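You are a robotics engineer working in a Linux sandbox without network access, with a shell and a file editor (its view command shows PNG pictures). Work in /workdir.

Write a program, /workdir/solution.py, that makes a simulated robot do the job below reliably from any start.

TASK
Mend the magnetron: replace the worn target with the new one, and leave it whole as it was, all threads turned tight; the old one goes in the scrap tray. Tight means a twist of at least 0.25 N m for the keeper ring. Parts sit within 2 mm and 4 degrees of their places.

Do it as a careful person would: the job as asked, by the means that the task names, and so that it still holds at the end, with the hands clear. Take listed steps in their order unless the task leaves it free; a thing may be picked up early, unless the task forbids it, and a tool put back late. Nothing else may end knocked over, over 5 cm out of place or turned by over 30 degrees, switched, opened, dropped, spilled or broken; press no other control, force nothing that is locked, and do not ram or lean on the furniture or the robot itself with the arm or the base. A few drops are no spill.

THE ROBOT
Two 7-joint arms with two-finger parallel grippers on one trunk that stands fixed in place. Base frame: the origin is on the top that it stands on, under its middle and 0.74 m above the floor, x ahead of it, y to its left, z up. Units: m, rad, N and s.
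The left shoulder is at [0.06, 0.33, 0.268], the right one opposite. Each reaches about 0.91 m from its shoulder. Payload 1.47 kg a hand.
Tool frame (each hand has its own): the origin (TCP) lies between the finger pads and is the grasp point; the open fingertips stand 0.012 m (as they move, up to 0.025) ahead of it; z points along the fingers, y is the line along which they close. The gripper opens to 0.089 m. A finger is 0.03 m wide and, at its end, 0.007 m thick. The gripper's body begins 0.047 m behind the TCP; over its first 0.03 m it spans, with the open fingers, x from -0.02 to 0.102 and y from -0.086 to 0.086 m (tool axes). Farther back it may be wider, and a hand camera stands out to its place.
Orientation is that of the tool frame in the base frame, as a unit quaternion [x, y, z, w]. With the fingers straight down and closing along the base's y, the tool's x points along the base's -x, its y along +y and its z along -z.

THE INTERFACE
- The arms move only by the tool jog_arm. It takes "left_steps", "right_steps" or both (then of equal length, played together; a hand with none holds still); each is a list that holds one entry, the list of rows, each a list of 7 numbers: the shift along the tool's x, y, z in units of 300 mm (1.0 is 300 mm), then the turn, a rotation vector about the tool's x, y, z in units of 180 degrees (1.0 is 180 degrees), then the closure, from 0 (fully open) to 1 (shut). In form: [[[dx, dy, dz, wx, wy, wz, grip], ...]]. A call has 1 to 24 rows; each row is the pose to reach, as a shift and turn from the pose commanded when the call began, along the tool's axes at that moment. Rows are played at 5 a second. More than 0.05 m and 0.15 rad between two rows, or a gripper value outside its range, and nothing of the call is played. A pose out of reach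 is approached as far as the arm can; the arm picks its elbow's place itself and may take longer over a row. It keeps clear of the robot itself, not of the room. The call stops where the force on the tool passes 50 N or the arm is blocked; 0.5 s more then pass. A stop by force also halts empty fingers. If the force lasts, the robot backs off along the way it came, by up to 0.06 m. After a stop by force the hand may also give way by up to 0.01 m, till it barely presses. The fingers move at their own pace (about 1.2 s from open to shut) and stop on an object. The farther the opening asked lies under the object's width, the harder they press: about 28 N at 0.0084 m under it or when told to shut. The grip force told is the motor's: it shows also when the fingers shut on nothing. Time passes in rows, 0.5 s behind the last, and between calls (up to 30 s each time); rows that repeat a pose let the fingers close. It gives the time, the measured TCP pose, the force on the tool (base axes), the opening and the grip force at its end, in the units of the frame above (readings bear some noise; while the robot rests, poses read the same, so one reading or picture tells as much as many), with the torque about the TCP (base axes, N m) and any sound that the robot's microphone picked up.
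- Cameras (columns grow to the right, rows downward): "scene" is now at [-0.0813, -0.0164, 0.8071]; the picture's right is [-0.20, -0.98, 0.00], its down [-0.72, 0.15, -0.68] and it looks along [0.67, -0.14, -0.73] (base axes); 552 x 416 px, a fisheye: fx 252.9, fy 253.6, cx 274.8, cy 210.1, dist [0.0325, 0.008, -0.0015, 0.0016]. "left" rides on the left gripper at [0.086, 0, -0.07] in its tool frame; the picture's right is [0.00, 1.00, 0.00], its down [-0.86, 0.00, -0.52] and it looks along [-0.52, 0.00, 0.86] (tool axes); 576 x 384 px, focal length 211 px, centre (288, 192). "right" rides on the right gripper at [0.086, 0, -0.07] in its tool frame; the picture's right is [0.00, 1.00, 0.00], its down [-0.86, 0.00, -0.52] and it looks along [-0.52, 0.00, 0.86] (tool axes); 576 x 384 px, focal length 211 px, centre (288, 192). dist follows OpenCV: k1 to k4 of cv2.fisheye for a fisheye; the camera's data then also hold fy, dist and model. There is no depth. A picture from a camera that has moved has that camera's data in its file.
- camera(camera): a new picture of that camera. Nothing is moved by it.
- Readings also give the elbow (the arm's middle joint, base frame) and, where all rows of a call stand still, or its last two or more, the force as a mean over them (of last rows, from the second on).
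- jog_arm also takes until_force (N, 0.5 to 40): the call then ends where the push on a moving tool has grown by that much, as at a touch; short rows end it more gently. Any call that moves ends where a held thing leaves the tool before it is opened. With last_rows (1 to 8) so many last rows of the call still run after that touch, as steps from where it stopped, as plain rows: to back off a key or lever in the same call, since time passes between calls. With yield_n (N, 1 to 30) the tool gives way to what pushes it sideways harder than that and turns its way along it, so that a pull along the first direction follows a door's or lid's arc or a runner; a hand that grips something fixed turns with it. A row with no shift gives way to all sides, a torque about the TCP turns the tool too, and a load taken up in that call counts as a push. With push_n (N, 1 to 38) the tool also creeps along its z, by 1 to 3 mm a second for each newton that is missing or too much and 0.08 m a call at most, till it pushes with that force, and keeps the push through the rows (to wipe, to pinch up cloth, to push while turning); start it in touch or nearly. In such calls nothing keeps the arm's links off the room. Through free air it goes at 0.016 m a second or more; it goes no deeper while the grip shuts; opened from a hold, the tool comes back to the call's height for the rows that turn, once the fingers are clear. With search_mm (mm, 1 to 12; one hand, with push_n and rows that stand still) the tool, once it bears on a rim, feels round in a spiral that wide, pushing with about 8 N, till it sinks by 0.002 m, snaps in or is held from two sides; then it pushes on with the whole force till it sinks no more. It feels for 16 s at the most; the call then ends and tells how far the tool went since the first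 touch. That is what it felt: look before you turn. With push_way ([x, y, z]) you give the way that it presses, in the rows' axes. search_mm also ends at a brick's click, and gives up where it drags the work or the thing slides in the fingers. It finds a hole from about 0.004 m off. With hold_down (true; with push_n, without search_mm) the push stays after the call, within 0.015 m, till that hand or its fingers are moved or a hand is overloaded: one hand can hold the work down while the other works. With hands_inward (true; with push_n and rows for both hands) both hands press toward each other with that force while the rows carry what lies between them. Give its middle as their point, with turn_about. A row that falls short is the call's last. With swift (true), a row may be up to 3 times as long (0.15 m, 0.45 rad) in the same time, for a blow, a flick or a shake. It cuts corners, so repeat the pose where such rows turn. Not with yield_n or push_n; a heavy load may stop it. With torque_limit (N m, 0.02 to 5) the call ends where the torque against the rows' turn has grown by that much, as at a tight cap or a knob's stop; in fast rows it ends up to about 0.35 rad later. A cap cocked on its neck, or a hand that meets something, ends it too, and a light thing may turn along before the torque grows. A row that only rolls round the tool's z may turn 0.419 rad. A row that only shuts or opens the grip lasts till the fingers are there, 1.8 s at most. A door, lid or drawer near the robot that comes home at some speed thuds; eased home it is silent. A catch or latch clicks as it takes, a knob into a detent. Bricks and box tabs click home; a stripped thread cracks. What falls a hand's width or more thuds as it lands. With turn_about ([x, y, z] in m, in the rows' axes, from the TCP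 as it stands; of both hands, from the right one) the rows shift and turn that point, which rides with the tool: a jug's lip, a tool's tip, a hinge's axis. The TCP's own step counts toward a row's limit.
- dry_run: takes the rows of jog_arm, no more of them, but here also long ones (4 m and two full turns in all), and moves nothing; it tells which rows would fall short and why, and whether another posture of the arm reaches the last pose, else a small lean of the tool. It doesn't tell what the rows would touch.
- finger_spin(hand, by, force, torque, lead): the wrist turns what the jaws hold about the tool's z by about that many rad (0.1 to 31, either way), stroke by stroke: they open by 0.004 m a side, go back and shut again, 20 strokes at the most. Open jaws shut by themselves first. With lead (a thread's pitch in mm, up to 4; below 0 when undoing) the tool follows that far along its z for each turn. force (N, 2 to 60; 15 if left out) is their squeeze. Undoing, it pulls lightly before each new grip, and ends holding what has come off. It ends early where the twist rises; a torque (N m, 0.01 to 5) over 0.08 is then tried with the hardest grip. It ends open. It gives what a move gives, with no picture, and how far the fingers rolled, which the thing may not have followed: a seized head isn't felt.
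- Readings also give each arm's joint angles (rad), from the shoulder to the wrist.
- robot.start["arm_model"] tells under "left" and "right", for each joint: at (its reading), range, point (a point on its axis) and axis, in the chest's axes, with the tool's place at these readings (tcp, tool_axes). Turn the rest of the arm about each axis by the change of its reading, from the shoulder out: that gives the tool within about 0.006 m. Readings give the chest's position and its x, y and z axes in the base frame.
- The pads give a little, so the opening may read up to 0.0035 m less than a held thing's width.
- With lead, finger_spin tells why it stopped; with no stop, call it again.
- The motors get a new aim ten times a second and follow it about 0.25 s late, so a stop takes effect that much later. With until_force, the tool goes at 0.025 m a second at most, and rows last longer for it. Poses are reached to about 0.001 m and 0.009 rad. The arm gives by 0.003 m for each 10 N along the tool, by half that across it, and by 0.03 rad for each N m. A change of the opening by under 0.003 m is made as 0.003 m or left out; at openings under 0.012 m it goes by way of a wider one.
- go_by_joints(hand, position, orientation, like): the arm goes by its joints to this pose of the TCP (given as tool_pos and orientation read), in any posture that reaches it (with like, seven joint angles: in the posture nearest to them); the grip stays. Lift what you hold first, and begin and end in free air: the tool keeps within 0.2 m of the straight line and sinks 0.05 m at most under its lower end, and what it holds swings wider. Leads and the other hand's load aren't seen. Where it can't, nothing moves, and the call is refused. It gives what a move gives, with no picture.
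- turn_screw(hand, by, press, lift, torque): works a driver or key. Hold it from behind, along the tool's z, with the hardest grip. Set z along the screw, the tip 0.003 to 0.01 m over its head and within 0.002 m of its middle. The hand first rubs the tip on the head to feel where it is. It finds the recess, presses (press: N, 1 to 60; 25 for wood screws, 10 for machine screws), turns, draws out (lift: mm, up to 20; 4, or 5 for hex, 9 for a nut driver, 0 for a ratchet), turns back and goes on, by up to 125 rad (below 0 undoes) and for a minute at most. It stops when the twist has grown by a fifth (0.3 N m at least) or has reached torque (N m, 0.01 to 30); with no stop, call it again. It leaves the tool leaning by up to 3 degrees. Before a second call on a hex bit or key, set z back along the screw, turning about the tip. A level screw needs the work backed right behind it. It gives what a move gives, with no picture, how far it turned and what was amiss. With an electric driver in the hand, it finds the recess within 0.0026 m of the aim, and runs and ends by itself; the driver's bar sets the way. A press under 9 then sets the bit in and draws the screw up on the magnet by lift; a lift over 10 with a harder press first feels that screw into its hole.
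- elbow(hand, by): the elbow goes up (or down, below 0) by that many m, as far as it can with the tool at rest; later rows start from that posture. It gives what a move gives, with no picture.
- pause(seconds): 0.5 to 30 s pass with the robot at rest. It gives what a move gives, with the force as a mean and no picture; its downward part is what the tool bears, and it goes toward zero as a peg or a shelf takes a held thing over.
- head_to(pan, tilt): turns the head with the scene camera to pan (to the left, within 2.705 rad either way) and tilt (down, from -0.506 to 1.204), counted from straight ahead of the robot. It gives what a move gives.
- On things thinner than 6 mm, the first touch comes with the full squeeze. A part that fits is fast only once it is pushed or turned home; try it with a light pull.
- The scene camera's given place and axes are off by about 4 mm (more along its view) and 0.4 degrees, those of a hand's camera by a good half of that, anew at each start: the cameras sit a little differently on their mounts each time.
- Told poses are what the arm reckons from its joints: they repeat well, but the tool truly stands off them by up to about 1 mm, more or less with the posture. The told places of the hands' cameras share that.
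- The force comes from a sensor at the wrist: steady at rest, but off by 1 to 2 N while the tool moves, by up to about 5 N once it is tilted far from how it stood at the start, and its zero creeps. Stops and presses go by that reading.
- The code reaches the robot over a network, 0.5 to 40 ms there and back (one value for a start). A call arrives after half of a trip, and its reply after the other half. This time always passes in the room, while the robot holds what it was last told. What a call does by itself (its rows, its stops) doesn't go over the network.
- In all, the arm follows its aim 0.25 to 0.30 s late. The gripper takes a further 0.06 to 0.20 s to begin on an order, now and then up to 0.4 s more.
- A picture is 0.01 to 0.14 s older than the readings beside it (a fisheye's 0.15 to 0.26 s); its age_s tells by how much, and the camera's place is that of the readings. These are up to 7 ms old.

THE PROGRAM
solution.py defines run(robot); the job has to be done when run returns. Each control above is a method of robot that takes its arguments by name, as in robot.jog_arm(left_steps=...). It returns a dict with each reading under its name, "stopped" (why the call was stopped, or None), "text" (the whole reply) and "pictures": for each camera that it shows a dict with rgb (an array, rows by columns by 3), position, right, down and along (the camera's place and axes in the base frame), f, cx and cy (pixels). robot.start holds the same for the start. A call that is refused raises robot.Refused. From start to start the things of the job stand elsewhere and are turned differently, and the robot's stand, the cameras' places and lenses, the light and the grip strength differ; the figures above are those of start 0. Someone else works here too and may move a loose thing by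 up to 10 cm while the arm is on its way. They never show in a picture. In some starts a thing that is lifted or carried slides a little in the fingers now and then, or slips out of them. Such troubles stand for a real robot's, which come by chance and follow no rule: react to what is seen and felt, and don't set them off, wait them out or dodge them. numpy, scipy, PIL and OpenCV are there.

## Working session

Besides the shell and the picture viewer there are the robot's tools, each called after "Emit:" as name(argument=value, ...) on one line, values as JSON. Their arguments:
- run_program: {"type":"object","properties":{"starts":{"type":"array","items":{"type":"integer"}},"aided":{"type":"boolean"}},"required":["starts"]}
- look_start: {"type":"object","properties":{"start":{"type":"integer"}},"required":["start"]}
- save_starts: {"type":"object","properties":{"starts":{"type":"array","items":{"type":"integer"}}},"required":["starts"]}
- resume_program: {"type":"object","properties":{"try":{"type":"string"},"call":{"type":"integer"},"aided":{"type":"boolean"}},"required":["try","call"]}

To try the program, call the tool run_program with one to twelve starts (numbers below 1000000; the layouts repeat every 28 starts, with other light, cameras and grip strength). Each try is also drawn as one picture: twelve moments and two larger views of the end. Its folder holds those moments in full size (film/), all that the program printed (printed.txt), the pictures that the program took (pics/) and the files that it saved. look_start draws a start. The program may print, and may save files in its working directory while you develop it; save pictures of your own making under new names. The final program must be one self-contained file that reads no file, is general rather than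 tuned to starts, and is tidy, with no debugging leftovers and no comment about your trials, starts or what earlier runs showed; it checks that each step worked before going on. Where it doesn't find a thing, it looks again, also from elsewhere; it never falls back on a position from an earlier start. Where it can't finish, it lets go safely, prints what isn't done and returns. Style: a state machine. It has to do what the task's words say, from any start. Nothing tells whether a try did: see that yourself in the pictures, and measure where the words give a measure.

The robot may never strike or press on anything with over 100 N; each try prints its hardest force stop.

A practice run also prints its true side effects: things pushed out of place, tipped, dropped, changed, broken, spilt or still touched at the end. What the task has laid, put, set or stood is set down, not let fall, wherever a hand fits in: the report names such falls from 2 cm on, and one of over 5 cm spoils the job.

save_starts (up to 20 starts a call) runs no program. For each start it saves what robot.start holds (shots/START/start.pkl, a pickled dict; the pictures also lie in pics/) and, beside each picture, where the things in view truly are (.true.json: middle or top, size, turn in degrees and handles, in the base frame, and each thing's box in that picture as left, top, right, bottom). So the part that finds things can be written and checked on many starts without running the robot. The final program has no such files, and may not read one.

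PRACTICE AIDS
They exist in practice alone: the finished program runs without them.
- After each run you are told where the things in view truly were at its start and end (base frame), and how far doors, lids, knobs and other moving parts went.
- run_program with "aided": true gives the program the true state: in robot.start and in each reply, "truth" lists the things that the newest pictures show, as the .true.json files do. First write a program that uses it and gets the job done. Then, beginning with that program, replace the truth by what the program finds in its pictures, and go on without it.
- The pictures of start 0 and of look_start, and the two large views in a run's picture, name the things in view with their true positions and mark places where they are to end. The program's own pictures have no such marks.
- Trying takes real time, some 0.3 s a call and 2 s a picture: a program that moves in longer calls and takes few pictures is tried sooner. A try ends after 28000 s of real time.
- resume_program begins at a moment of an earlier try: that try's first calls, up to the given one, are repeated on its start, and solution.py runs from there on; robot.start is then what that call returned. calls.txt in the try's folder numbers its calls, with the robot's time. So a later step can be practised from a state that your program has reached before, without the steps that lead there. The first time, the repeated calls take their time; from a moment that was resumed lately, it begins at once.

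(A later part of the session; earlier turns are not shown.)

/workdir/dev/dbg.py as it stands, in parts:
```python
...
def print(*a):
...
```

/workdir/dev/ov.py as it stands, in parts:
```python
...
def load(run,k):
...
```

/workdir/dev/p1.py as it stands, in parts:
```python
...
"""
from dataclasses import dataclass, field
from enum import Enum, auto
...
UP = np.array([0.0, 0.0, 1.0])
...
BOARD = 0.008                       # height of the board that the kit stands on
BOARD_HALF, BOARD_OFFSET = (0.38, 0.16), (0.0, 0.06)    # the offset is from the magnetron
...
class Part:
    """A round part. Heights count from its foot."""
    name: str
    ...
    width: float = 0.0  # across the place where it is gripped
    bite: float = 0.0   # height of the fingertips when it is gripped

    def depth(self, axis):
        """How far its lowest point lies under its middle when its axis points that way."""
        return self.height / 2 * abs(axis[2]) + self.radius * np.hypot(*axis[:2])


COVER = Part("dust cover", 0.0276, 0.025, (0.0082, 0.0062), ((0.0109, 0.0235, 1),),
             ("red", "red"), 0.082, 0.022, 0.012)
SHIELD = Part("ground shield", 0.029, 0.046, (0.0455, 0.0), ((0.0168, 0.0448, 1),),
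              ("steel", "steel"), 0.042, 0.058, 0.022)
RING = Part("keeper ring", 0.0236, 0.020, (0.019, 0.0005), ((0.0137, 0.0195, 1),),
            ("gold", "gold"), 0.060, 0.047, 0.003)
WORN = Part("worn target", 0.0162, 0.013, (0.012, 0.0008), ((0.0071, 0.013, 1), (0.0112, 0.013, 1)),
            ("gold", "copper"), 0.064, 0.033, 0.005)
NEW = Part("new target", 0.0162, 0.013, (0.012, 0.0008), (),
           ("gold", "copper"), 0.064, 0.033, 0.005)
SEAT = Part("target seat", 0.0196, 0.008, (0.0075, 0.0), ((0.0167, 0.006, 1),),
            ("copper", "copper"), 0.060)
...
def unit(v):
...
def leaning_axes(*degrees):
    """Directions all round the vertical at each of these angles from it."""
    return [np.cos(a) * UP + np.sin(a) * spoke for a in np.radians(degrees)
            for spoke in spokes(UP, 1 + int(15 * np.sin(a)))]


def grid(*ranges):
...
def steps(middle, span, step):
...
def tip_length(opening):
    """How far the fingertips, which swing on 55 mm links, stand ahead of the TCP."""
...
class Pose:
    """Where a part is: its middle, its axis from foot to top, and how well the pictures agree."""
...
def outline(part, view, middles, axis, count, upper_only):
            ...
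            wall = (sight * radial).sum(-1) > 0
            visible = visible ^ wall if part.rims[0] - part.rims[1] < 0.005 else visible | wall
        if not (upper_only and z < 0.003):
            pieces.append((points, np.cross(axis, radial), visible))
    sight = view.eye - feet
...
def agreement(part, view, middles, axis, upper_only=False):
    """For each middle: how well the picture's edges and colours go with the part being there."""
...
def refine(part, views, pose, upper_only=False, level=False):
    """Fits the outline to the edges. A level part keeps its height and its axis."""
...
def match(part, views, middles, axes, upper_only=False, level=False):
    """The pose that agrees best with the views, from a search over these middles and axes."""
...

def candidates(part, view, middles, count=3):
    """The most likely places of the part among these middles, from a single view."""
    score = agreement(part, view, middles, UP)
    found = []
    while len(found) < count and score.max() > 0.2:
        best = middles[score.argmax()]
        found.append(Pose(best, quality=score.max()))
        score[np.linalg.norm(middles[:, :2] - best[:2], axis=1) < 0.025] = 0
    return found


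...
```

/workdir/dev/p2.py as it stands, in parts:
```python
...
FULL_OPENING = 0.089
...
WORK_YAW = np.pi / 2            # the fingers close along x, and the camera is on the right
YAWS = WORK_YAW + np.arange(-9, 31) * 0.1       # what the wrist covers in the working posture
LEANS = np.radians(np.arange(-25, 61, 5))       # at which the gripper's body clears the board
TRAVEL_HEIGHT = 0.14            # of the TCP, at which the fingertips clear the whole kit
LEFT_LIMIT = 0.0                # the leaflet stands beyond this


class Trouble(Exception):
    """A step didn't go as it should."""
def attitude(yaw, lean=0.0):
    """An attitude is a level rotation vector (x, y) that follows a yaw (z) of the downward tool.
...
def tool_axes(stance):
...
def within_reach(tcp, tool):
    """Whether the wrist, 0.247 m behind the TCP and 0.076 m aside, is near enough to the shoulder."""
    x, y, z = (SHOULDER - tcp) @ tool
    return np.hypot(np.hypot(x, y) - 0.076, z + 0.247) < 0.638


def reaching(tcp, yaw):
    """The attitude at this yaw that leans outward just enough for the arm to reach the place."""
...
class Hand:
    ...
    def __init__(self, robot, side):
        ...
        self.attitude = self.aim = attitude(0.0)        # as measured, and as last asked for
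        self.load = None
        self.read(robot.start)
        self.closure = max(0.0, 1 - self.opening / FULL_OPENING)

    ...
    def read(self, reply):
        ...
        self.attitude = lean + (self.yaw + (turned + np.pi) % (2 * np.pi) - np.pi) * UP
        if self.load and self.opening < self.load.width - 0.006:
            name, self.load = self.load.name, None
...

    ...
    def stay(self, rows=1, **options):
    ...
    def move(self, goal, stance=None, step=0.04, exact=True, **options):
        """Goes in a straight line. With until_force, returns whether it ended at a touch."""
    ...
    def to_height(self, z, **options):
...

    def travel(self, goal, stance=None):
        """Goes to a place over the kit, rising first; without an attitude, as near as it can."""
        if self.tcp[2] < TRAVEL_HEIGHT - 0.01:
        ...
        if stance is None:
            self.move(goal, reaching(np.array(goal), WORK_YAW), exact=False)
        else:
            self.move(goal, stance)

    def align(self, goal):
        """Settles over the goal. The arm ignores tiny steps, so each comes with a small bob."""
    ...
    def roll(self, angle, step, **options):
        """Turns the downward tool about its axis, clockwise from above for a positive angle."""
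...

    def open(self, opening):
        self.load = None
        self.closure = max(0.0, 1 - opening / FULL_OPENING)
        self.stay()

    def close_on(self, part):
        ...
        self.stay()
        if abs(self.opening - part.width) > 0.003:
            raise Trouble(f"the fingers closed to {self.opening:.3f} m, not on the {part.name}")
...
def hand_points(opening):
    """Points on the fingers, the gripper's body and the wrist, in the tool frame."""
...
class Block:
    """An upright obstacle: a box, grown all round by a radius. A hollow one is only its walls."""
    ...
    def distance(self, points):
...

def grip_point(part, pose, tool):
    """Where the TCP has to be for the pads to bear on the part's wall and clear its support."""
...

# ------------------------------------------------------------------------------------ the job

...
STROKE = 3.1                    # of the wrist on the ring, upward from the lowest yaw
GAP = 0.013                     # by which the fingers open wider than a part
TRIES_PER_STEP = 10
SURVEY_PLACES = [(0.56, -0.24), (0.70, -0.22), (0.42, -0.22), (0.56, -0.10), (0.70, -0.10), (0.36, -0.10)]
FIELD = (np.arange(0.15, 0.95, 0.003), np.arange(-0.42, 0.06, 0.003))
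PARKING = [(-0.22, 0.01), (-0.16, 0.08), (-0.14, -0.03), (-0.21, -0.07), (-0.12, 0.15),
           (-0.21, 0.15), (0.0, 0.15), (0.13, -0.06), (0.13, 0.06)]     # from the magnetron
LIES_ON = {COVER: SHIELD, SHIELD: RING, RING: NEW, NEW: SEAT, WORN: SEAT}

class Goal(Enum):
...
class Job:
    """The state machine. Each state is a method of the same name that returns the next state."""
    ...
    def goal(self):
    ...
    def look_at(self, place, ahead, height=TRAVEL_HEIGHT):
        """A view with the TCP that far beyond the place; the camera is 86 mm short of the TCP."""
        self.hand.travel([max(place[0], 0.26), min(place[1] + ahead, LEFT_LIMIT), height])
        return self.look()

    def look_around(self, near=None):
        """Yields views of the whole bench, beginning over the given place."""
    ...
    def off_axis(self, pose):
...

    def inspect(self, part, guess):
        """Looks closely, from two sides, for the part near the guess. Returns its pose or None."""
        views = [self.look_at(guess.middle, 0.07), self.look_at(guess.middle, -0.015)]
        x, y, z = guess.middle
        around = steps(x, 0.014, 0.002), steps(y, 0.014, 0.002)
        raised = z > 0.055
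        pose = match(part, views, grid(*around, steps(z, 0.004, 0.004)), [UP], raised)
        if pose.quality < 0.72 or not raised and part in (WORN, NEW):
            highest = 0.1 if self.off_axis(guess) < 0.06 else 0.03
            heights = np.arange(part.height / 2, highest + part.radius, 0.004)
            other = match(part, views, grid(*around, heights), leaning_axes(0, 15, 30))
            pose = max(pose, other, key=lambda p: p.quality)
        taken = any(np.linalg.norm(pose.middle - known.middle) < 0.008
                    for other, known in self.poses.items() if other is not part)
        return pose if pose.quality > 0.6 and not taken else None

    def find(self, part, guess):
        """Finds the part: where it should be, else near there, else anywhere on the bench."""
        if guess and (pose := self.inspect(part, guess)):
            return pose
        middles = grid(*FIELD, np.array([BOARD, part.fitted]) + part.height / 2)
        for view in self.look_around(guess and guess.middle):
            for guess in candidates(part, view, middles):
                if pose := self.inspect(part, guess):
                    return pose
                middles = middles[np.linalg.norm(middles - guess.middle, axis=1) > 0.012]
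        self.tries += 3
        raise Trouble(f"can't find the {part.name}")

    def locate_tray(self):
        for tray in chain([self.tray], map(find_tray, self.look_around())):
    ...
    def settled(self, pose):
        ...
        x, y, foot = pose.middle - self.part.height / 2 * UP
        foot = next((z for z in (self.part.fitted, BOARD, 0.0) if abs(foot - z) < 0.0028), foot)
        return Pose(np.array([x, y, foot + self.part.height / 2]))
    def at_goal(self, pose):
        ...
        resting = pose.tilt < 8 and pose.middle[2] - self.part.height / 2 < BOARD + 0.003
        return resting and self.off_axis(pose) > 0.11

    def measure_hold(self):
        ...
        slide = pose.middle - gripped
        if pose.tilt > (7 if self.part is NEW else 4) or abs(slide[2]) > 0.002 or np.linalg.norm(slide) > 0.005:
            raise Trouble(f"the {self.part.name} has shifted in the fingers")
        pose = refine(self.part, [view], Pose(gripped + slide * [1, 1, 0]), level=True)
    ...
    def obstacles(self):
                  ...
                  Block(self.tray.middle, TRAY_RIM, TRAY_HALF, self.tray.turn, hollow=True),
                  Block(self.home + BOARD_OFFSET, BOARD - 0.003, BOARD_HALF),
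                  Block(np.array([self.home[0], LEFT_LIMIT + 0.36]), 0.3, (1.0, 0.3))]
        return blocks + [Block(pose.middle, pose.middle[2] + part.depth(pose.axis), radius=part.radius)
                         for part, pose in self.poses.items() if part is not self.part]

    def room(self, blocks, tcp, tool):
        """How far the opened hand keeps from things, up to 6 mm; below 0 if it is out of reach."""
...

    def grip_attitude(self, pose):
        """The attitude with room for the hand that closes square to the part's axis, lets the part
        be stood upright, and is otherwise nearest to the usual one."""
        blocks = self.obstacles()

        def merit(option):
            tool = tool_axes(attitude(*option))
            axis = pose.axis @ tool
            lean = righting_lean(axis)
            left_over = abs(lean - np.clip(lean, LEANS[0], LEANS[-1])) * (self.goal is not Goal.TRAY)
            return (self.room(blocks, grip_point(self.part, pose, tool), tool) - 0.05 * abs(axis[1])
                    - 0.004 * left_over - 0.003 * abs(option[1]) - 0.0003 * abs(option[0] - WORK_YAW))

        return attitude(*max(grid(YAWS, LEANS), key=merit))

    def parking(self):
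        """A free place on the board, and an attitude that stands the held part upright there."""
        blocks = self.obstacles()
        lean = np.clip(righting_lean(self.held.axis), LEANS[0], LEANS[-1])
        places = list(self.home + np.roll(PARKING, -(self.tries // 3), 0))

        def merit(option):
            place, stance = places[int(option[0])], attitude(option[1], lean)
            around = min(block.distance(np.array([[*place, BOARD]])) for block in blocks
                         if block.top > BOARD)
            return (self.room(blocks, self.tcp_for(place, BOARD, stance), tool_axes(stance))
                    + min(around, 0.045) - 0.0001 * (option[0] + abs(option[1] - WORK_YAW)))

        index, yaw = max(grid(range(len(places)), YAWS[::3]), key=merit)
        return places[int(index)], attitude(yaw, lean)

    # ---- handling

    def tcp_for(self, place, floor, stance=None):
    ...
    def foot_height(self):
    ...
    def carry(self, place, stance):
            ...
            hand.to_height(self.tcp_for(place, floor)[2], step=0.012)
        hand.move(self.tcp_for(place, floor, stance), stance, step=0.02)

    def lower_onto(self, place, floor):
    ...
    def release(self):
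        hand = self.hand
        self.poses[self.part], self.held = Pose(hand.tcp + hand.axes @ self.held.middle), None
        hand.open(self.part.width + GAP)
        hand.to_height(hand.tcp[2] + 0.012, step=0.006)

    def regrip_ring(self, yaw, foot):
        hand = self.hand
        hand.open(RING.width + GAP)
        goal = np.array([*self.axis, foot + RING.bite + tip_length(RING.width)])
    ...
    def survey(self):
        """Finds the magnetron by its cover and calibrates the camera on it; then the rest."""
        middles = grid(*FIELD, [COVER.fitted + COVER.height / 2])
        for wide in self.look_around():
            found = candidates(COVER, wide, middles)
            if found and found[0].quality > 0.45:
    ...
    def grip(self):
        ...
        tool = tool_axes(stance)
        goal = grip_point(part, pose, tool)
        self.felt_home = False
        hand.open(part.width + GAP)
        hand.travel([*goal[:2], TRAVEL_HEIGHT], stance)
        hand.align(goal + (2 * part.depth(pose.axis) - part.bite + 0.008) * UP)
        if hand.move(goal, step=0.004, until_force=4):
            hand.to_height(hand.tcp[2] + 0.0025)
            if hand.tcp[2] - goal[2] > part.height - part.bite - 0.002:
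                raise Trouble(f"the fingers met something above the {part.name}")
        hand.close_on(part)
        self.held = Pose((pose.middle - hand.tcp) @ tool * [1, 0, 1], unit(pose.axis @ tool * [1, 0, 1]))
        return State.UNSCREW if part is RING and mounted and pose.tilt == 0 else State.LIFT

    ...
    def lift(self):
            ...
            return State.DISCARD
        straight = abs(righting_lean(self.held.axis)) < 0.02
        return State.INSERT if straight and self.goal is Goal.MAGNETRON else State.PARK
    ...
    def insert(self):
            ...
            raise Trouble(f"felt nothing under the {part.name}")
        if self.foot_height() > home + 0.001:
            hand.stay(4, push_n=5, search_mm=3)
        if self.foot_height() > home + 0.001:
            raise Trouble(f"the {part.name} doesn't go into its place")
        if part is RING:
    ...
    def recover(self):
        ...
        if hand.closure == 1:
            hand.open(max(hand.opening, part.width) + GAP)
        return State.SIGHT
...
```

View /workdir/v/a.png

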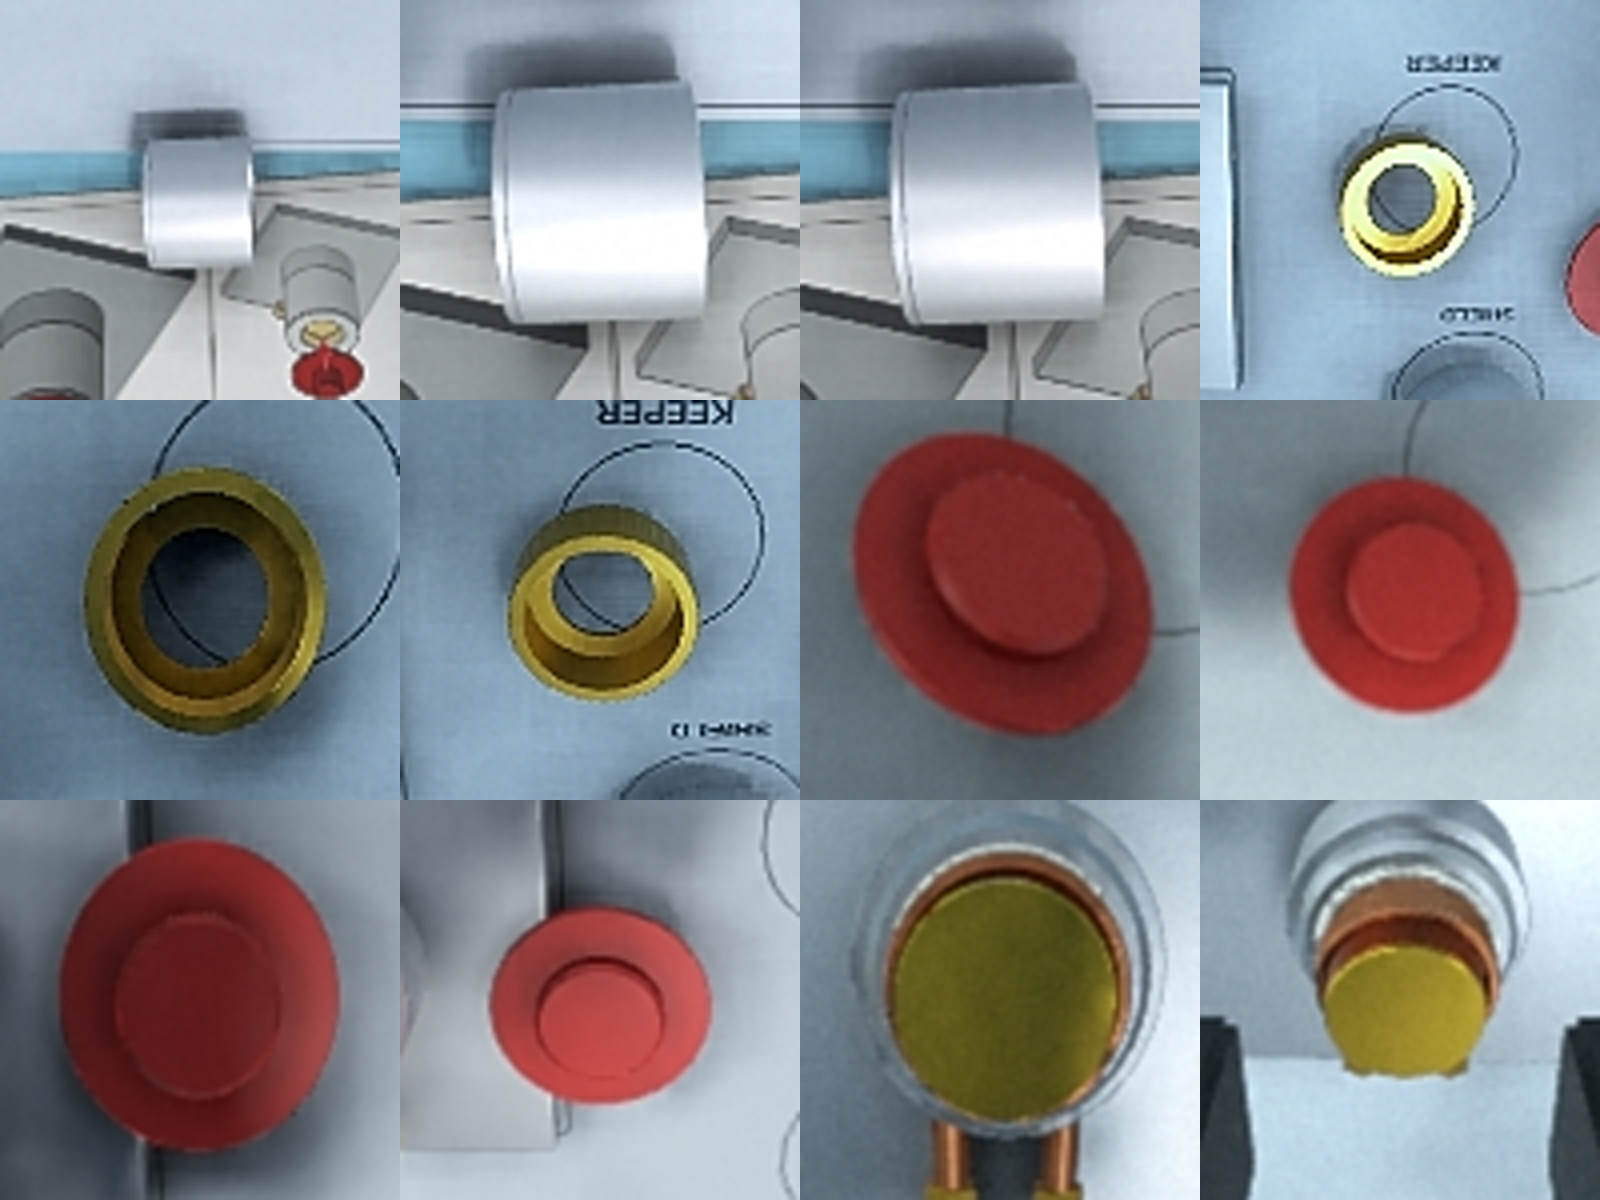

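```bash
cd /workdir/dev && cp p1.py p1_v2.py && cp p2.py p2_v2.py && python3 - <<'E'
s=open('p1.py').read()
def rep(a,b):
    global s
    assert s.count(a)==1,(s.count(a),a)
    s=s.replace(a,b)
rep('''    bite: float = 0.0   # height of the fingertips when it is gripped
''','''    bite: float = 0.0   # height of the fingertips when it is gripped
    bevel: float = 0.0  # by which the far side of its upper edge stands higher in a picture
''')
rep('''        return self.height / 2 * abs(axis[2]) + self.radius * np.hypot(*axis[:2])
''','''        circles = [(0, 0), (0, self.height), *((self.radius, z) for z in self.rims), *self.marks]
        return max((self.height / 2 - z) * axis[2] + r * np.hypot(*axis[:2]) for r, z, *_ in circles)
''')
rep('''((0.0109, 0.0235, 1),),''','''((0.0109, 0.0235, 1), (0.0155, 0.0, -1)),''')
rep('''((0.0137, 0.0195, 1),),''','''((0.0137, 0.0195, 1), (0.0197, 0.0, -1)),''')
rep('''            visible = visible ^ wall if part.rims[0] - part.rims[1] < 0.005 else visible | wall
''','''            visible = visible ^ wall if part.rims[0] - part.rims[1] < 0.005 else visible | wall
            points = points + (face > 0) * part.bevel * ~wall[..., None] * axis
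''')
open('p1.py','w').write(s)
E
cat > cases.py <<'E'
from ov import *
import re,glob,os
P={p.name:p for p in (COVER,SHIELD,RING,NEW,WORN)}
def pairs(runs):
    "inspect view pairs with truth"
    for run in runs:
      for f in sorted(glob.glob(f'/workdir/runs/{run}_*/log.txt')):
        r=f.split('/')[-2]; seen=set(); state=''
        for l in open(f):
            if l.startswith('@ ') and not l.startswith('@  '): state=l.split()[1]
            m=re.match(r'@   k(\d+) match\[1\] (.*?) \[(.*?)\]',l)
            if m and m.group(2) in P and state!='insert':
                k=int(m.group(1))
                if k in seen: continue
                seen.add(k); vs=[load(r,k-1),load(r,k)]
                T=vs[1].T.get(m.group(2)) or vs[0].T.get(m.group(2))
                if T and np.linalg.norm(np.array(T['centre'][:2])-vs[0].tcp[:2]+[0,0.07])<0.025: yield r,k,P[m.group(2)],vs,T
def held(runs):
    for run in runs:
      for f in sorted(glob.glob(f'/workdir/runs/{run}_*/log.txt')):
        r=f.split('/')[-2]; state=''
        for l in open(f):
            if l.startswith('@ ') and not l.startswith('@  '): state=l.split()[1]
            m=re.match(r'@   k(\d+) match\[\d+\] (.*?) \[(.*?)\]',l)
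            if m and state=='insert':
                v=load(r,int(m.group(1))); T=v.T.get(m.group(2))
                if T: yield r,int(m.group(1)),P[m.group(2)],v,T
E
cat > t24.py <<'E'
from cases import *
from dataclasses import replace
C=[c for c in pairs(['024','027']) if c[2] is NEW and c[4]['tilt']<3]
H=[c for c in held(['024','027']) if c[2] is NEW]
print(len(C),len(H))
for rad,r0,bev in [(0.0162,0.012,0),(0.0162,0.012,0.0007),(0.0163,0.0118,0.001),(0.0164,0.0118,0.0008),(0.0164,0.012,0.0008),(0.0165,0.012,0.0005),(0.0165,0.0115,0.001),(0.0163,0.0113,0.0015)]:
    part=replace(NEW,radius=rad,rims=(r0,0.0008),bevel=bev); o={0:[],1:[],2:[]}
    for r,k,_,vs,T in C:
        c=np.array(T['centre']); up=c[2]>0.055
        p=refine(part,vs,Pose(c.copy()),up); o[int(up)].append([*(p.middle-c)*1e3,p.tilt,p.quality])
    for r,k,_,v,T in H:
        c=np.array(T['centre']); p=refine(part,[v],Pose(c.copy())); o[2].append([*(p.middle-c)*1e3,p.tilt,p.quality])
    print(rad,r0,bev)
    for i,n in enumerate(['board','seat','hand']): a=np.array(o[i]); print('   ',n,len(a),np.round(a.mean(0),2),np.round(a.std(0),2),'minq %.2f maxtilt %.1f'%(a[:,4].min(),a[:,3].max()))
E
python3 t24.py
```

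```text
51 17
0.0162 0.012 0
    board 29 [-0.24  0.52 -1.42  2.69  0.94] [0.4  0.51 0.65 1.02 0.04] minq 0.86 maxtilt 5.2
    seat 22 [0.18 0.06 0.04 3.16 0.67] [0.31 0.5  0.98 3.05 0.06] minq 0.55 maxtilt 13.9
    hand 17 [ 0.04 -1.01  1.07  2.69  0.9 ] [0.47 0.89 0.94 0.54 0.04] minq 0.84 maxtilt 4.4
0.0162 0.012 0.0007
    board 29 [-0.27  0.47 -1.81  2.1   0.94] [0.41 0.51 0.68 0.95 0.04] minq 0.86 maxtilt 4.4
    seat 22 [ 0.18 -0.05 -0.47  1.83  0.68] [0.27 0.44 0.91 2.85 0.05] minq 0.56 maxtilt 12.4
    hand 17 [ 0.06 -0.26 -0.13  2.33  0.9 ] [0.46 0.86 0.9  0.94 0.04] minq 0.81 maxtilt 5.0
0.0163 0.0118 0.001
    board 29 [-0.26  0.48 -2.03  1.9   0.92] [0.44 0.52 0.68 0.87 0.05] minq 0.83 maxtilt 4.6
    seat 22 [ 0.19 -0.07 -0.78  1.03  0.71] [0.29 0.44 0.56 0.71 0.05] minq 0.57 maxtilt 3.1
    hand 17 [ 0.06  0.31 -0.81  1.64  0.9 ] [0.44 0.69 0.77 0.86 0.04] minq 0.77 maxtilt 4.7
0.0164 0.0118 0.0008
    board 29 [-0.26  0.56 -2.18  1.91  0.91] [0.44 0.53 0.69 0.85 0.06] minq 0.80 maxtilt 4.6
    seat 22 [ 0.14  0.06 -0.7   1.45  0.71] [0.32 0.47 0.64 1.45 0.06] minq 0.56 maxtilt 7.2
    hand 17 [ 0.07  0.56 -0.97  1.65  0.91] [0.44 0.68 0.77 0.83 0.03] minq 0.84 maxtilt 4.7
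0.0164 0.012 0.0008
    board 29 [-0.27  0.57 -2.35  2.05  0.9 ] [0.46 0.53 0.69 1.08 0.06] minq 0.81 maxtilt 5.3
    seat 22 [ 0.13  0.05 -0.91  1.44  0.71] [0.32 0.47 0.62 1.44 0.06] minq 0.56 maxtilt 7.3
    hand 17 [ 0.07  0.73 -1.27  2.04  0.91] [0.45 0.85 0.89 1.09 0.04] minq 0.80 maxtilt 5.2
0.0165 0.012 0.0005
    board 29 [-0.24  0.66 -2.44  1.89  0.88] [0.45 0.53 0.69 0.89 0.07] minq 0.73 maxtilt 4.7
    seat 22 [ 0.09  0.15 -0.87  1.51  0.72] [0.34 0.48 0.66 1.47 0.05] minq 0.62 maxtilt 7.4
    hand 17 [ 0.07  1.01 -1.42  2.    0.9 ] [0.43 0.63 0.73 0.59 0.03] minq 0.84 maxtilt 4.0
0.0165 0.0115 0.001
    board 29 [-0.19  0.64 -2.33  1.8   0.88] [0.45 0.54 0.69 0.74 0.08] minq 0.72 maxtilt 3.8
    seat 22 [ 0.07  0.06 -0.63  2.12  0.72] [0.35 0.47 0.63 1.2  0.05] minq 0.61 maxtilt 6.3
    hand 17 [ 0.07  0.79 -1.13  0.9   0.91] [0.44 0.37 0.48 0.37 0.02] minq 0.86 maxtilt 1.9
0.0163 0.0113 0.0015
    board 29 [-0.25  0.44 -1.9   1.79  0.92] [0.44 0.53 0.67 0.71 0.05] minq 0.82 maxtilt 3.4
    seat 22 [ 0.17 -0.1  -0.63  1.62  0.72] [0.26 0.51 0.42 0.67 0.04] minq 0.64 maxtilt 3.2
    hand 17 [ 0.08  0.16 -0.6   0.66  0.91] [0.44 0.38 0.48 0.4  0.03] minq 0.85 maxtilt 1.8
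```

```bash
cd /workdir/dev && cat > t25.py <<'E'
from cases import *
from dataclasses import replace
A=[c for c in pairs(['024','027']) if c[4]['tilt']<3]
for part in (COVER,SHIELD,RING,WORN):
    o={0:[],1:[]}
    for r,k,pp,vs,T in A:
        if pp is not part: continue
        c=np.array(T['centre']); up=c[2]>0.055
        p=refine(part,vs,Pose(c.copy()),up); o[int(up)].append([*(p.middle-c)*1e3,p.tilt,p.quality,c[2]*1e3])
    print(part.name,T['size'])
    for i,n in enumerate(['board','seat']): a=np.array(o[i]); print('   ',n,len(a),np.round(a.mean(0),2),np.round(a.std(0),2),'minq %.2f maxtilt %.1f'%(a[:,4].min(),a[:,3].max()))
C=[c for c in A if c[2] is NEW]; H=[c for c in held(['024','027']) if c[2] is NEW]
print(C[0][4])
for rad,r0,r1,bev in [(0.0163,0.0113,0.0,0.0015),(0.0163,0.0113,0.0015,0.0015),(0.0160,0.0113,0.0008,0.0015),(0.0161,0.011,0.0008,0.0017),(0.0162,0.0108,0.0008,0.0018)]:
    part=replace(NEW,radius=rad,rims=(r0,r1),bevel=bev); o={0:[],1:[],2:[]}
    for r,k,_,vs,T in C:
        c=np.array(T['centre']); up=c[2]>0.055
        p=refine(part,vs,Pose(c.copy()),up); o[int(up)].append([*(p.middle-c)*1e3,p.tilt,p.quality,c[2]*1e3])
    for r,k,_,v,T in H:
        c=np.array(T['centre']); p=refine(part,[v],Pose(c.copy())); o[2].append([*(p.middle-c)*1e3,p.tilt,p.quality,0])
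    print(rad,r0,r1,bev)
    for i,n in enumerate(['board','seat','hand']): a=np.array(o[i]); print('   ',n,len(a),np.round(a.mean(0),2),np.round(a.std(0),2),'minq %.2f maxtilt %.1f'%(a[:,4].min(),a[:,3].max()))
E
python3 t25.py
```

```text
bash:  4556 Killed                     python3 t25.py
```

```bash
cd /workdir/dev && cat > t25.py <<'E'
from cases import *
from dataclasses import replace
from collections import defaultdict
O=defaultdict(list)
V=[(0.0163,0.0113,0.0,0.0015),(0.0163,0.0113,0.0015,0.0015),(0.0160,0.0113,0.0008,0.0015),(0.0161,0.011,0.0008,0.0017),(0.0162,0.0108,0.0008,0.0018)]
def add(key,part,vs,T,up):
    c=np.array(T['centre']); p=refine(part,vs,Pose(c.copy()),up); O[key].append([*(p.middle-c)*1e3,p.tilt,p.quality,c[2]*1e3])
for r,k,part,vs,T in pairs(['024','027']):
    if T['tilt']>=3: continue
    up=T['centre'][2]>0.055
    if part is NEW:
        for v in V: add((str(v),up),replace(NEW,radius=v[0],rims=v[1:3],bevel=v[3]),vs,T,up)
    else: add((part.name,up),part,vs,T,up)
for r,k,part,vw,T in held(['024','027']):
    if part is NEW:
        for v in V: add((str(v),2),replace(NEW,radius=v[0],rims=v[1:3],bevel=v[3]),[vw],T,False)
    elif T['tilt']<3: add((part.name,2),part,[vw],T,False)
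for key in sorted(O):
    a=np.array(O[key]); print(key,len(a),np.round(a.mean(0),2),np.round(a.std(0),2)[:5],'minq %.2f maxtilt %.1f'%(a[:,4].min(),a[:,3].max()))
E
python3 t25.py
```

```text
('(0.016, 0.0113, 0.0008, 0.0015)', False) 29 [-0.21  0.26 -1.17  1.82  0.94 15.  ] [0.4  0.52 0.66 1.14 0.05] minq 0.81 maxtilt 4.6
('(0.016, 0.0113, 0.0008, 0.0015)', True) 22 [ 0.16 -0.35 -0.14  1.05  0.67 71.  ] [0.28 0.4  0.53 1.42 0.05] minq 0.61 maxtilt 7.3
('(0.016, 0.0113, 0.0008, 0.0015)', 2) 17 [ 0.07 -1.18  0.85  1.05  0.91 90.  ] [0.44 0.68 0.77 1.24 0.03] minq 0.87 maxtilt 5.8
('(0.0161, 0.011, 0.0008, 0.0017)', False) 29 [-0.22  0.29 -1.24  1.52  0.94 15.  ] [0.41 0.52 0.64 0.84 0.04] minq 0.85 maxtilt 3.5
('(0.0161, 0.011, 0.0008, 0.0017)', True) 22 [ 0.19 -0.3   0.03  1.78  0.68 71.  ] [0.26 0.5  0.62 1.83 0.05] minq 0.58 maxtilt 8.7
('(0.0161, 0.011, 0.0008, 0.0017)', 2) 17 [ 0.07 -0.95  0.7   0.78  0.9  90.  ] [0.45 0.37 0.5  0.41 0.03] minq 0.86 maxtilt 1.7
('(0.0162, 0.0108, 0.0008, 0.0018)', False) 29 [-0.23  0.35 -1.37  1.71  0.94 15.  ] [0.42 0.53 0.65 0.69 0.04] minq 0.86 maxtilt 3.1
('(0.0162, 0.0108, 0.0008, 0.0018)', True) 22 [ 0.2  -0.25  0.06  2.37  0.7  71.  ] [0.28 0.47 0.77 1.92 0.05] minq 0.58 maxtilt 10.3
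('(0.0162, 0.0108, 0.0008, 0.0018)', 2) 17 [ 0.06 -0.82  0.66  1.11  0.9  90.  ] [0.44 0.37 0.49 0.35 0.03] minq 0.84 maxtilt 1.9
('(0.0163, 0.0113, 0.0, 0.0015)', False) 29 [-0.27  0.47 -1.83  2.14  0.91 15.  ] [0.46 0.52 0.69 1.05 0.06] minq 0.79 maxtilt 5.6
('(0.0163, 0.0113, 0.0, 0.0015)', True) 22 [ 0.17 -0.1  -0.63  1.62  0.72 71.  ] [0.26 0.51 0.42 0.67 0.04] minq 0.64 maxtilt 3.2
('(0.0163, 0.0113, 0.0, 0.0015)', 2) 17 [ 0.08  1.43 -1.79  1.31  0.92 90.  ] [0.43 0.33 0.45 0.38 0.02] minq 0.87 maxtilt 2.3
('(0.0163, 0.0113, 0.0015, 0.0015)', False) 29 [-0.23  0.43 -1.98  1.64  0.93 15.  ] [0.43 0.53 0.65 0.64 0.05] minq 0.84 maxtilt 3.2
('(0.0163, 0.0113, 0.0015, 0.0015)', True) 22 [ 0.17 -0.1  -0.63  1.62  0.72 71.  ] [0.26 0.51 0.42 0.67 0.04] minq 0.64 maxtilt 3.2
('(0.0163, 0.0113, 0.0015, 0.0015)', 2) 17 [ 0.03 -1.22  0.72  1.23  0.89 90.  ] [0.45 0.36 0.48 0.38 0.04] minq 0.82 maxtilt 2.2
('dust cover', False) 26 [ 0.02  0.31 -0.47  0.55  0.85 21.  ] [0.39 0.42 0.28 0.4  0.05] minq 0.75 maxtilt 2.1
('dust cover', True) 26 [ 0.01 -0.04 -0.41  0.37  0.85 95.  ] [0.42 0.44 0.21 0.12 0.04] minq 0.77 maxtilt 0.6
('dust cover', 2) 12 [  0.1    0.16  -0.42   0.77   0.84 116.58] [0.49 0.58 0.45 0.28 0.03] minq 0.77 maxtilt 1.2
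('ground shield', False) 29 [-0.05  0.28 -0.55  0.74  0.8  31.  ] [0.4  0.44 0.4  0.34 0.07] minq 0.67 maxtilt 1.7
('ground shield', True) 26 [ 0.    0.26 -0.84  0.91  0.84 65.  ] [0.41 0.59 0.34 0.67 0.07] minq 0.64 maxtilt 2.6
('ground shield', 2) 13 [  0.06   0.33  -0.25   0.48   0.86 118.77] [0.41 0.44 0.3  0.3  0.04] minq 0.78 maxtilt 1.1
('keeper ring', False) 28 [-0.31  0.61 -0.74  0.84  0.92 18.  ] [0.48 0.46 0.52 0.34 0.05] minq 0.81 maxtilt 1.6
('keeper ring', True) 32 [ 0.03  0.21 -0.22  1.17  0.82 70.  ] [0.46 0.47 0.36 0.84 0.07] minq 0.64 maxtilt 3.7
('keeper ring', 2) 13 [  0.07  -0.15   0.41   0.79   0.89 102.62] [0.53 0.52 0.27 0.37 0.04] minq 0.80 maxtilt 1.7
('worn target', False) 12 [-0.25  0.39 -1.05  1.26  0.98 19.  ] [0.53 0.5  0.51 0.65 0.01] minq 0.96 maxtilt 2.4
('worn target', True) 14 [-0.05  0.47 -0.68  1.89  0.92 71.  ] [0.43 0.48 0.4  0.34 0.02] minq 0.87 maxtilt 2.5
```

```bash
cd /workdir/dev && python3 - <<'E'
def rep(a,b,n=1):
    global s
    assert s.count(a)==n,(s.count(a),a)
    s=s.replace(a,b)
s=open('p1.py').read()
rep('''WORN = Part("worn target", 0.0162, 0.013, (0.012, 0.0008), ((0.0071, 0.013, 1), (0.0112, 0.013, 1)),
            ("gold", "copper"), 0.064, 0.033, 0.005)
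NEW = Part("new target", 0.0162, 0.013, (0.012, 0.0008), (),
           ("gold", "copper"), 0.064, 0.033, 0.005)
''','''NEW = Part("new target", 0.0163, 0.013, (0.0113, 0.0008), (),
           ("gold", "copper"), 0.064, 0.033, 0.005, 0.0015)
WORN = replace(NEW, name="worn target", marks=((0.0071, 0.013, 1), (0.0112, 0.013, 1)))
''')
rep('from dataclasses import dataclass, field','from dataclasses import dataclass, field, replace')
rep('1 + int(15 * np.sin(a))','round(1 + 19 * np.sin(a))')
rep('''def candidates(part, view, middles, count=3):
    """The most likely places of the part among these middles, from a single view."""
    score = agreement(part, view, middles, UP)
    found = []
    while len(found) < count and score.max() > 0.2:
        best = middles[score.argmax()]
        found.append(Pose(best, quality=score.max()))
        score[np.linalg.norm(middles[:, :2] - best[:2], axis=1) < 0.025] = 0
    return found
''','''def identify(part, views, guess, highest):
    """The part's pose near the guess: standing flat if that fits well, else however it may lie."""
    x, y, z = guess.middle
    around, raised = (steps(x, 0.014, 0.002), steps(y, 0.014, 0.002)), z > 0.055
    pose = match(part, views, grid(*around, steps(z, 0.004, 0.004)), [UP] if raised else [UP, -UP], raised)
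    if pose.quality > 0.72 and (raised or part not in (WORN, NEW)):
        return pose
    middles = grid(*around, np.arange(part.height / 2, highest + part.radius, 0.004))
    other = match(part, views, middles, leaning_axes(0, 15, 30, 90, 138, 160, 180))
    return other if other.quality > pose.quality + 0.08 * raised else pose


def candidates(part, view, places, rests, count=3):
    """The most likely poses in a single view, among these places and rests (floor and axis)."""
    middles = [np.insert(places, 2, floor + part.depth(axis), 1) for floor, axis in rests]
    score = np.array([agreement(part, view, some, axis) for some, (_, axis) in zip(middles, rests)])
    found = []
    while len(found) < count and score.max(initial=0) > 0.2:
        rest, place = np.unravel_index(score.argmax(), score.shape)
        found.append(Pose(middles[rest][place], rests[rest][1], score.max()))
        score[:, np.linalg.norm(places - places[place], axis=1) < 0.025] = 0
    return found
''')
open('p1.py','w').write(s)

s=open('p2.py').read()
rep('''LEFT_LIMIT = 0.0                # the leaflet stands beyond this
''','''LEFT_LIMIT = 0.06               # the leaflet stands beyond this
GAP = 0.013                     # by which the fingers open wider than a part
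''')
rep('''GAP = 0.013                     # by which the fingers open wider than a part
TRIES''','TRIES')
rep('''        self.load = None
        self.read(robot.start)
''','''        self.load, self.span = None, 0.0                # the part held, and its width between the pads
        self.read(robot.start)
''')
rep('self.opening < self.load.width - 0.006','self.opening < self.span - 0.006')
rep('''    def travel(self, goal, stance=None):
''','''    def swing(self, goal, stance, **options):
        """Like move, but a tool that leans far yaws only while upright, as its body would dip."""
        if np.hypot(*self.aim[:2]) > 0.5:
            self.move(self.tcp, self.aim * UP, exact=False)
        if np.hypot(*stance[:2]) > 0.5:
            self.move(goal, stance * UP, **{**options, "exact": False})
        self.move(goal, stance, **options)

    def travel(self, goal, stance=None):
''')
rep('''            self.move(goal, reaching(np.array(goal), WORK_YAW), exact=False)
        else:
            self.move(goal, stance)
''','''            self.swing(goal, reaching(np.array(goal), WORK_YAW), exact=False)
        else:
            self.swing(goal, stance)
''')
rep('''    def open(self, opening):
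        self.load = None
        self.closure = max(0.0, 1 - opening / FULL_OPENING)
''','''    def open(self, span):
        """Opens a little wider than this span."""
        self.load, self.span = None, span
        self.closure = max(0.0, 1 - (span + GAP) / FULL_OPENING)
''')
rep('abs(self.opening - part.width) > 0.003','abs(self.opening - self.span) > 0.003')
a=s.index('def grip_point'); b=s.index('# ------------------------------------------------------------------------------------ the job')
s=s[:a]+'''def by_ends(axis):
    """Whether the fingers close along this axis, given in the tool frame."""
    return abs(axis[1]) > 0.8


def grasp(part, pose, tool):
    """Where the TCP has to be for the pads to bear on the part and clear its support, and the span
    between them. A part on its side may be taken by its ends; an upset cover is taken by its rim."""
    span, level, beyond = part.width, part.bite + 0.006, 0.006
    if by_ends(pose.axis @ tool):
        span, level, beyond = part.height, part.height / 2, 0.018 - part.radius
    elif part is COVER and pose.tilt > 45:
        span, level = 2 * part.radius, part.rims[0]
    tip = pose.middle + (level - part.height / 2) * pose.axis + beyond * tool[:, 2]
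    floor = max(pose.middle[2] - part.depth(pose.axis), BOARD * (pose.tilt > 0))
    tip[2] = max(tip[2], floor + 0.003 + 0.015 * abs(tool[2, 0]))
    return tip - tip_length(span) * tool[:, 2], span


def righting_lean(axis):
    """The lean that would stand a held part upright, given its axis in the tool frame."""
    return 0.0 if by_ends(axis) else np.arctan2(axis[0], -axis[2])


'''+s[b:]
rep('''FIELD = (np.arange(0.15, 0.95, 0.003), np.arange(-0.42, 0.06, 0.003))
PARKING = [(-0.22, 0.01), (-0.16, 0.08), (-0.14, -0.03), (-0.21, -0.07), (-0.12, 0.15),
           (-0.21, 0.15), (0.0, 0.15), (0.13, -0.06), (0.13, 0.06)]     # from the magnetron
''','''BENCH = grid(np.arange(0.15, 0.95, 0.003), np.arange(-0.42, 0.06, 0.003))
PARKING = [(-0.125, 0.10), (-0.135, 0.02), (-0.125, -0.06), (-0.21, -0.05), (-0.21, 0.04),
           (-0.04, 0.14), (0.05, 0.14), (0.13, -0.06), (0.13, 0.03)]    # from the magnetron
''')
rep('''        self.hand.travel([max(place[0], 0.26), min(place[1] + ahead, LEFT_LIMIT), height])
''','''        self.hand.travel([max(place[0], 0.26), min(place[1], LEFT_LIMIT - 0.1) + ahead, height])
''')
a=s.index('    def inspect'); b=s.index('    def locate_tray')
s=s[:a]+'''    def inspect(self, part, guess):
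        """Looks closely, from two sides, for the part near the guess. Returns its pose or None.
        Two more views tell the ends of a part that lies on its side."""
        views = [self.look_at(guess.middle, 0.07), self.look_at(guess.middle, -0.015)]
        pose = identify(part, views, guess, 0.1 if self.off_axis(guess) < 0.06 else 0.03)
        if pose.quality > 0.5 and 45 < pose.tilt < 170:
            views += [self.look_at(pose.middle + [aside, 0, 0], 0.04) for aside in (-0.1, 0.1)]
            near = pose.middle + grid(*[steps(0, 0.01, 0.002)] * 3)
            pose = match(part, views, near, [pose.axis, -pose.axis])
        taken = any(np.linalg.norm(pose.middle - known.middle) < 0.008
                    for other, known in self.poses.items() if other is not part)
        return pose if pose.quality > 0.6 and not taken else None

    def find(self, part, guess):
        """Finds the part: where it should be, else near there, else anywhere on the bench."""
        if guess and (pose := self.inspect(part, guess)):
            return pose
        rests = [(part.fitted, UP), *((BOARD, axis) for axis in leaning_axes(0, 90, 180))]
        places = BENCH
        for view in self.look_around(guess and guess.middle):
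            near = np.abs(places - view.tcp[:2]).max(1) < 0.22
            for guess in candidates(part, view, places[near], rests):
                if pose := self.inspect(part, guess):
                    return pose
                places = places[np.linalg.norm(places - guess.middle[:2], axis=1) > 0.012]
        self.tries += 3
        raise Trouble(f"can't find the {part.name}")

'''+s[b:]
rep('abs(foot - z) < 0.0028','abs(foot - z) < 0.0035')
rep('self.off_axis(pose) > 0.11','self.off_axis(pose) > 0.1')
rep('''        if pose.tilt > (7 if self.part is NEW else 4) or abs(slide[2]) > 0.002 or np.linalg.norm(slide) > 0.005:
''','''        if pose.tilt > 4 or abs(slide[2]) > 0.002 or np.linalg.norm(slide) > 0.005:
''')
rep('''Block(self.home + BOARD_OFFSET, BOARD - 0.003, BOARD_HALF),
                  Block(np.array([self.home[0], LEFT_LIMIT + 0.36]), 0.3, (1.0, 0.3))]
        return blocks + [Block(pose.middle, pose.middle[2] + part.depth(pose.axis), radius=part.radius)
''','''Block(np.array([self.home[0], LEFT_LIMIT + 0.3]), 0.3, (1.0, 0.3))]
        return blocks + [Block(pose.middle, pose.middle[2] + part.depth(-pose.axis), radius=part.radius)
''')
a=s.index('    def room'); b=s.index('    # ---- handling')
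s=s[:a]+'''    def grip_attitude(self, pose):
        """The attitude with room for the hand that closes square to the part's axis, lets the part
        be stood upright, and is otherwise nearest to the usual one."""
        blocks = [*self.obstacles(), Block(self.home + BOARD_OFFSET, BOARD - 0.003, BOARD_HALF)]

        def merit(option):
            tool = tool_axes(attitude(*option))
            axis = pose.axis @ tool
            skew = np.hypot(axis[0], axis[2]) if by_ends(axis) else abs(axis[1])
            lean = righting_lean(axis)
            left_over = 1.5 if by_ends(axis) else abs(lean - np.clip(lean, LEANS[0], LEANS[-1]))
            return (room(blocks, tool, *grasp(self.part, pose, tool)) - 0.05 * skew
                    - 0.004 * left_over * (self.goal is not Goal.TRAY)
                    - 0.003 * abs(option[1]) - 0.0003 * abs(option[0] - WORK_YAW))

        return attitude(*max(grid(YAWS, LEANS), key=merit))

    def parking(self):
        """A free place on the board, and an attitude that rights the held part as far as it can."""
        blocks = self.obstacles()
        lean = np.clip(righting_lean(self.held.axis), LEANS[0], LEANS[-1])
        places = list(self.home + np.roll(PARKING, -(self.tries // 3), 0))

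        def merit(option):
            place, stance = places[int(option[0])], attitude(option[1], lean)
            around = min(block.distance(np.array([[*place, BOARD]])) for block in blocks)
            return (room(blocks, tool_axes(stance), self.tcp_for(place, BOARD, stance), self.hand.span)
                    + min(around, 0.045) - 0.0001 * (option[0] + abs(option[1] - WORK_YAW)))

        index, yaw = max(grid(range(len(places)), YAWS[::3]), key=merit)
        return places[int(index)], attitude(yaw, lean)

'''+s[b:]
rep('''def by_ends(axis):''','''def room(blocks, tool, tcp, span):
    """How far the opened hand keeps from things, up to 6 mm; far below 0 if the arm can't get there."""
    reached = all(within_reach(np.array([*tcp[:2], z]), tool) for z in (tcp[2], TRAVEL_HEIGHT))
    if not reached or tcp[0] - WRIST * tool[0, 2] < NEAR_LIMIT:
        return -1.0
    points = tcp + hand_points(span + GAP) @ tool.T
    return min(0.006, *(block.distance(points) for block in blocks))


def by_ends(axis):''')
rep('''GAP = 0.013 ''','''NEAR_LIMIT = 0.21               # the wrist keeps this far ahead of the trunk
WRIST = 0.247                   # how far the wrist lies behind the TCP
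GAP = 0.013 ''')
rep('''    """Whether the wrist, 0.247 m behind the TCP and 0.076 m aside, is near enough to the shoulder."""''','''    """Whether the wrist, which stands 0.076 m off the tool's axis, is near enough to the shoulder."""''')
rep('z + 0.247)','z + WRIST)')
rep('''        hand.move(self.tcp_for(place, floor, stance), stance, step=0.02)
''','''        hand.swing(self.tcp_for(place, floor, stance), stance, step=0.02)
''')
rep('''        self.poses[self.part], self.held = Pose(hand.tcp + hand.axes @ self.held.middle), None
        hand.open(self.part.width + GAP)
''','''        self.poses[self.part] = Pose(hand.tcp + hand.axes @ self.held.middle, hand.axes @ self.held.axis)
        self.held = None
        hand.open(hand.span)
''')
rep('hand.open(RING.width + GAP)','hand.open(RING.width)')
rep('''        middles = grid(*FIELD, [COVER.fitted + COVER.height / 2])
''','')
rep('candidates(COVER, wide, middles)','candidates(COVER, wide, BENCH, [(COVER.fitted, UP)])')
rep('''        goal = grip_point(part, pose, tool)
        self.felt_home = False
        hand.open(part.width + GAP)
''','''        goal, span = grasp(part, pose, tool)
        self.felt_home = False
        hand.open(span)
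''')
rep('''        hand.align(goal + (2 * part.depth(pose.axis) - part.bite + 0.008) * UP)
        if hand.move(goal, step=0.004, until_force=4):
            hand.to_height(hand.tcp[2] + 0.0025)
            if hand.tcp[2] - goal[2] > part.height - part.bite - 0.002:
''','''        overlap = pose.middle[2] + part.depth(-pose.axis) - goal[2] - tip_length(span) * tool[2, 2]
        hand.align(goal + (overlap + 0.008 + 0.015 * abs(tool[2, 0])) * UP)
        if hand.move(goal, step=0.004, until_force=4):
            hand.to_height(hand.tcp[2] + 0.0025)
            if hand.tcp[2] - goal[2] > overlap - 0.002:
''')
rep('''        self.held = Pose((pose.middle - hand.tcp) @ tool * [1, 0, 1], unit(pose.axis @ tool * [1, 0, 1]))
''','''        axis = pose.axis @ tool
        axis = unit(axis * ([0, 1, 0] if by_ends(axis) else [1, 0, 1]))
        self.held = Pose((pose.middle - hand.tcp) @ tool * [1, 0, 1], axis)
''')
rep('straight = abs(righting_lean(self.held.axis)) < 0.02','straight = np.allclose(self.held.axis, -UP, atol=0.02)')
rep('''        if self.foot_height() > home + 0.001:
            hand.stay(4, push_n=5, search_mm=3)
        if self.foot_height() > home + 0.001:
''','''        if self.foot_height() > home + 0.001:
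            hand.stay(4, push_n=5, search_mm=3)
        if self.foot_height() > home + (0.001 if part is NEW else 0.0025):
''')
rep('hand.open(max(hand.opening, part.width) + GAP)','hand.open(max(hand.opening, hand.span))')
open('p2.py','w').write(s)
E
cat > e34.py <<'E'

# experiment: turn the parked parts upside down with the righting moves, then let the job right them
_right=righting_lean
_goal=Job.at_goal
_UPSET={'on':False,'done':False}
def righting_lean(axis): return _right(-axis if _UPSET['on'] else axis)
_grasp=grasp
def grasp(part,pose,tool):
    if _UPSET['on'] and part is COVER and pose.tilt<45:
        return _grasp(replace(COVER,width=0.0552,bite=0.001),pose,tool)
    return _grasp(part,pose,tool)
def _ag(self,pose):
    if _UPSET['on']: return pose.tilt>130
    return _goal(self,pose)
Job.at_goal=_ag
_sight=Job.sight
def _si(self):
    if not _UPSET['done'] and not _UPSET['on'] and self.part is NEW:
        _UPSET['on']=True; self.plan[:0]=[(p,Goal.BOARD) for p in (NEW,RING,SHIELD,COVER)]
    elif _UPSET['on'] and self.goal is Goal.MAGNETRON:
        _UPSET['on']=False; _UPSET['done']=True
    return _sight(self)
Job.sight=_si
E
cd .. && cat dev/p1.py dev/p2.py dev/dbg.py dev/e34.py > solution.py && python3 -c "import ast;ast.parse(open('solution.py').read())" && cd dev && python3 -c "from ov import *; print(len(leaning_axes(0, 15, 30, 90, 138, 160, 180)))"
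```

```text
59
```

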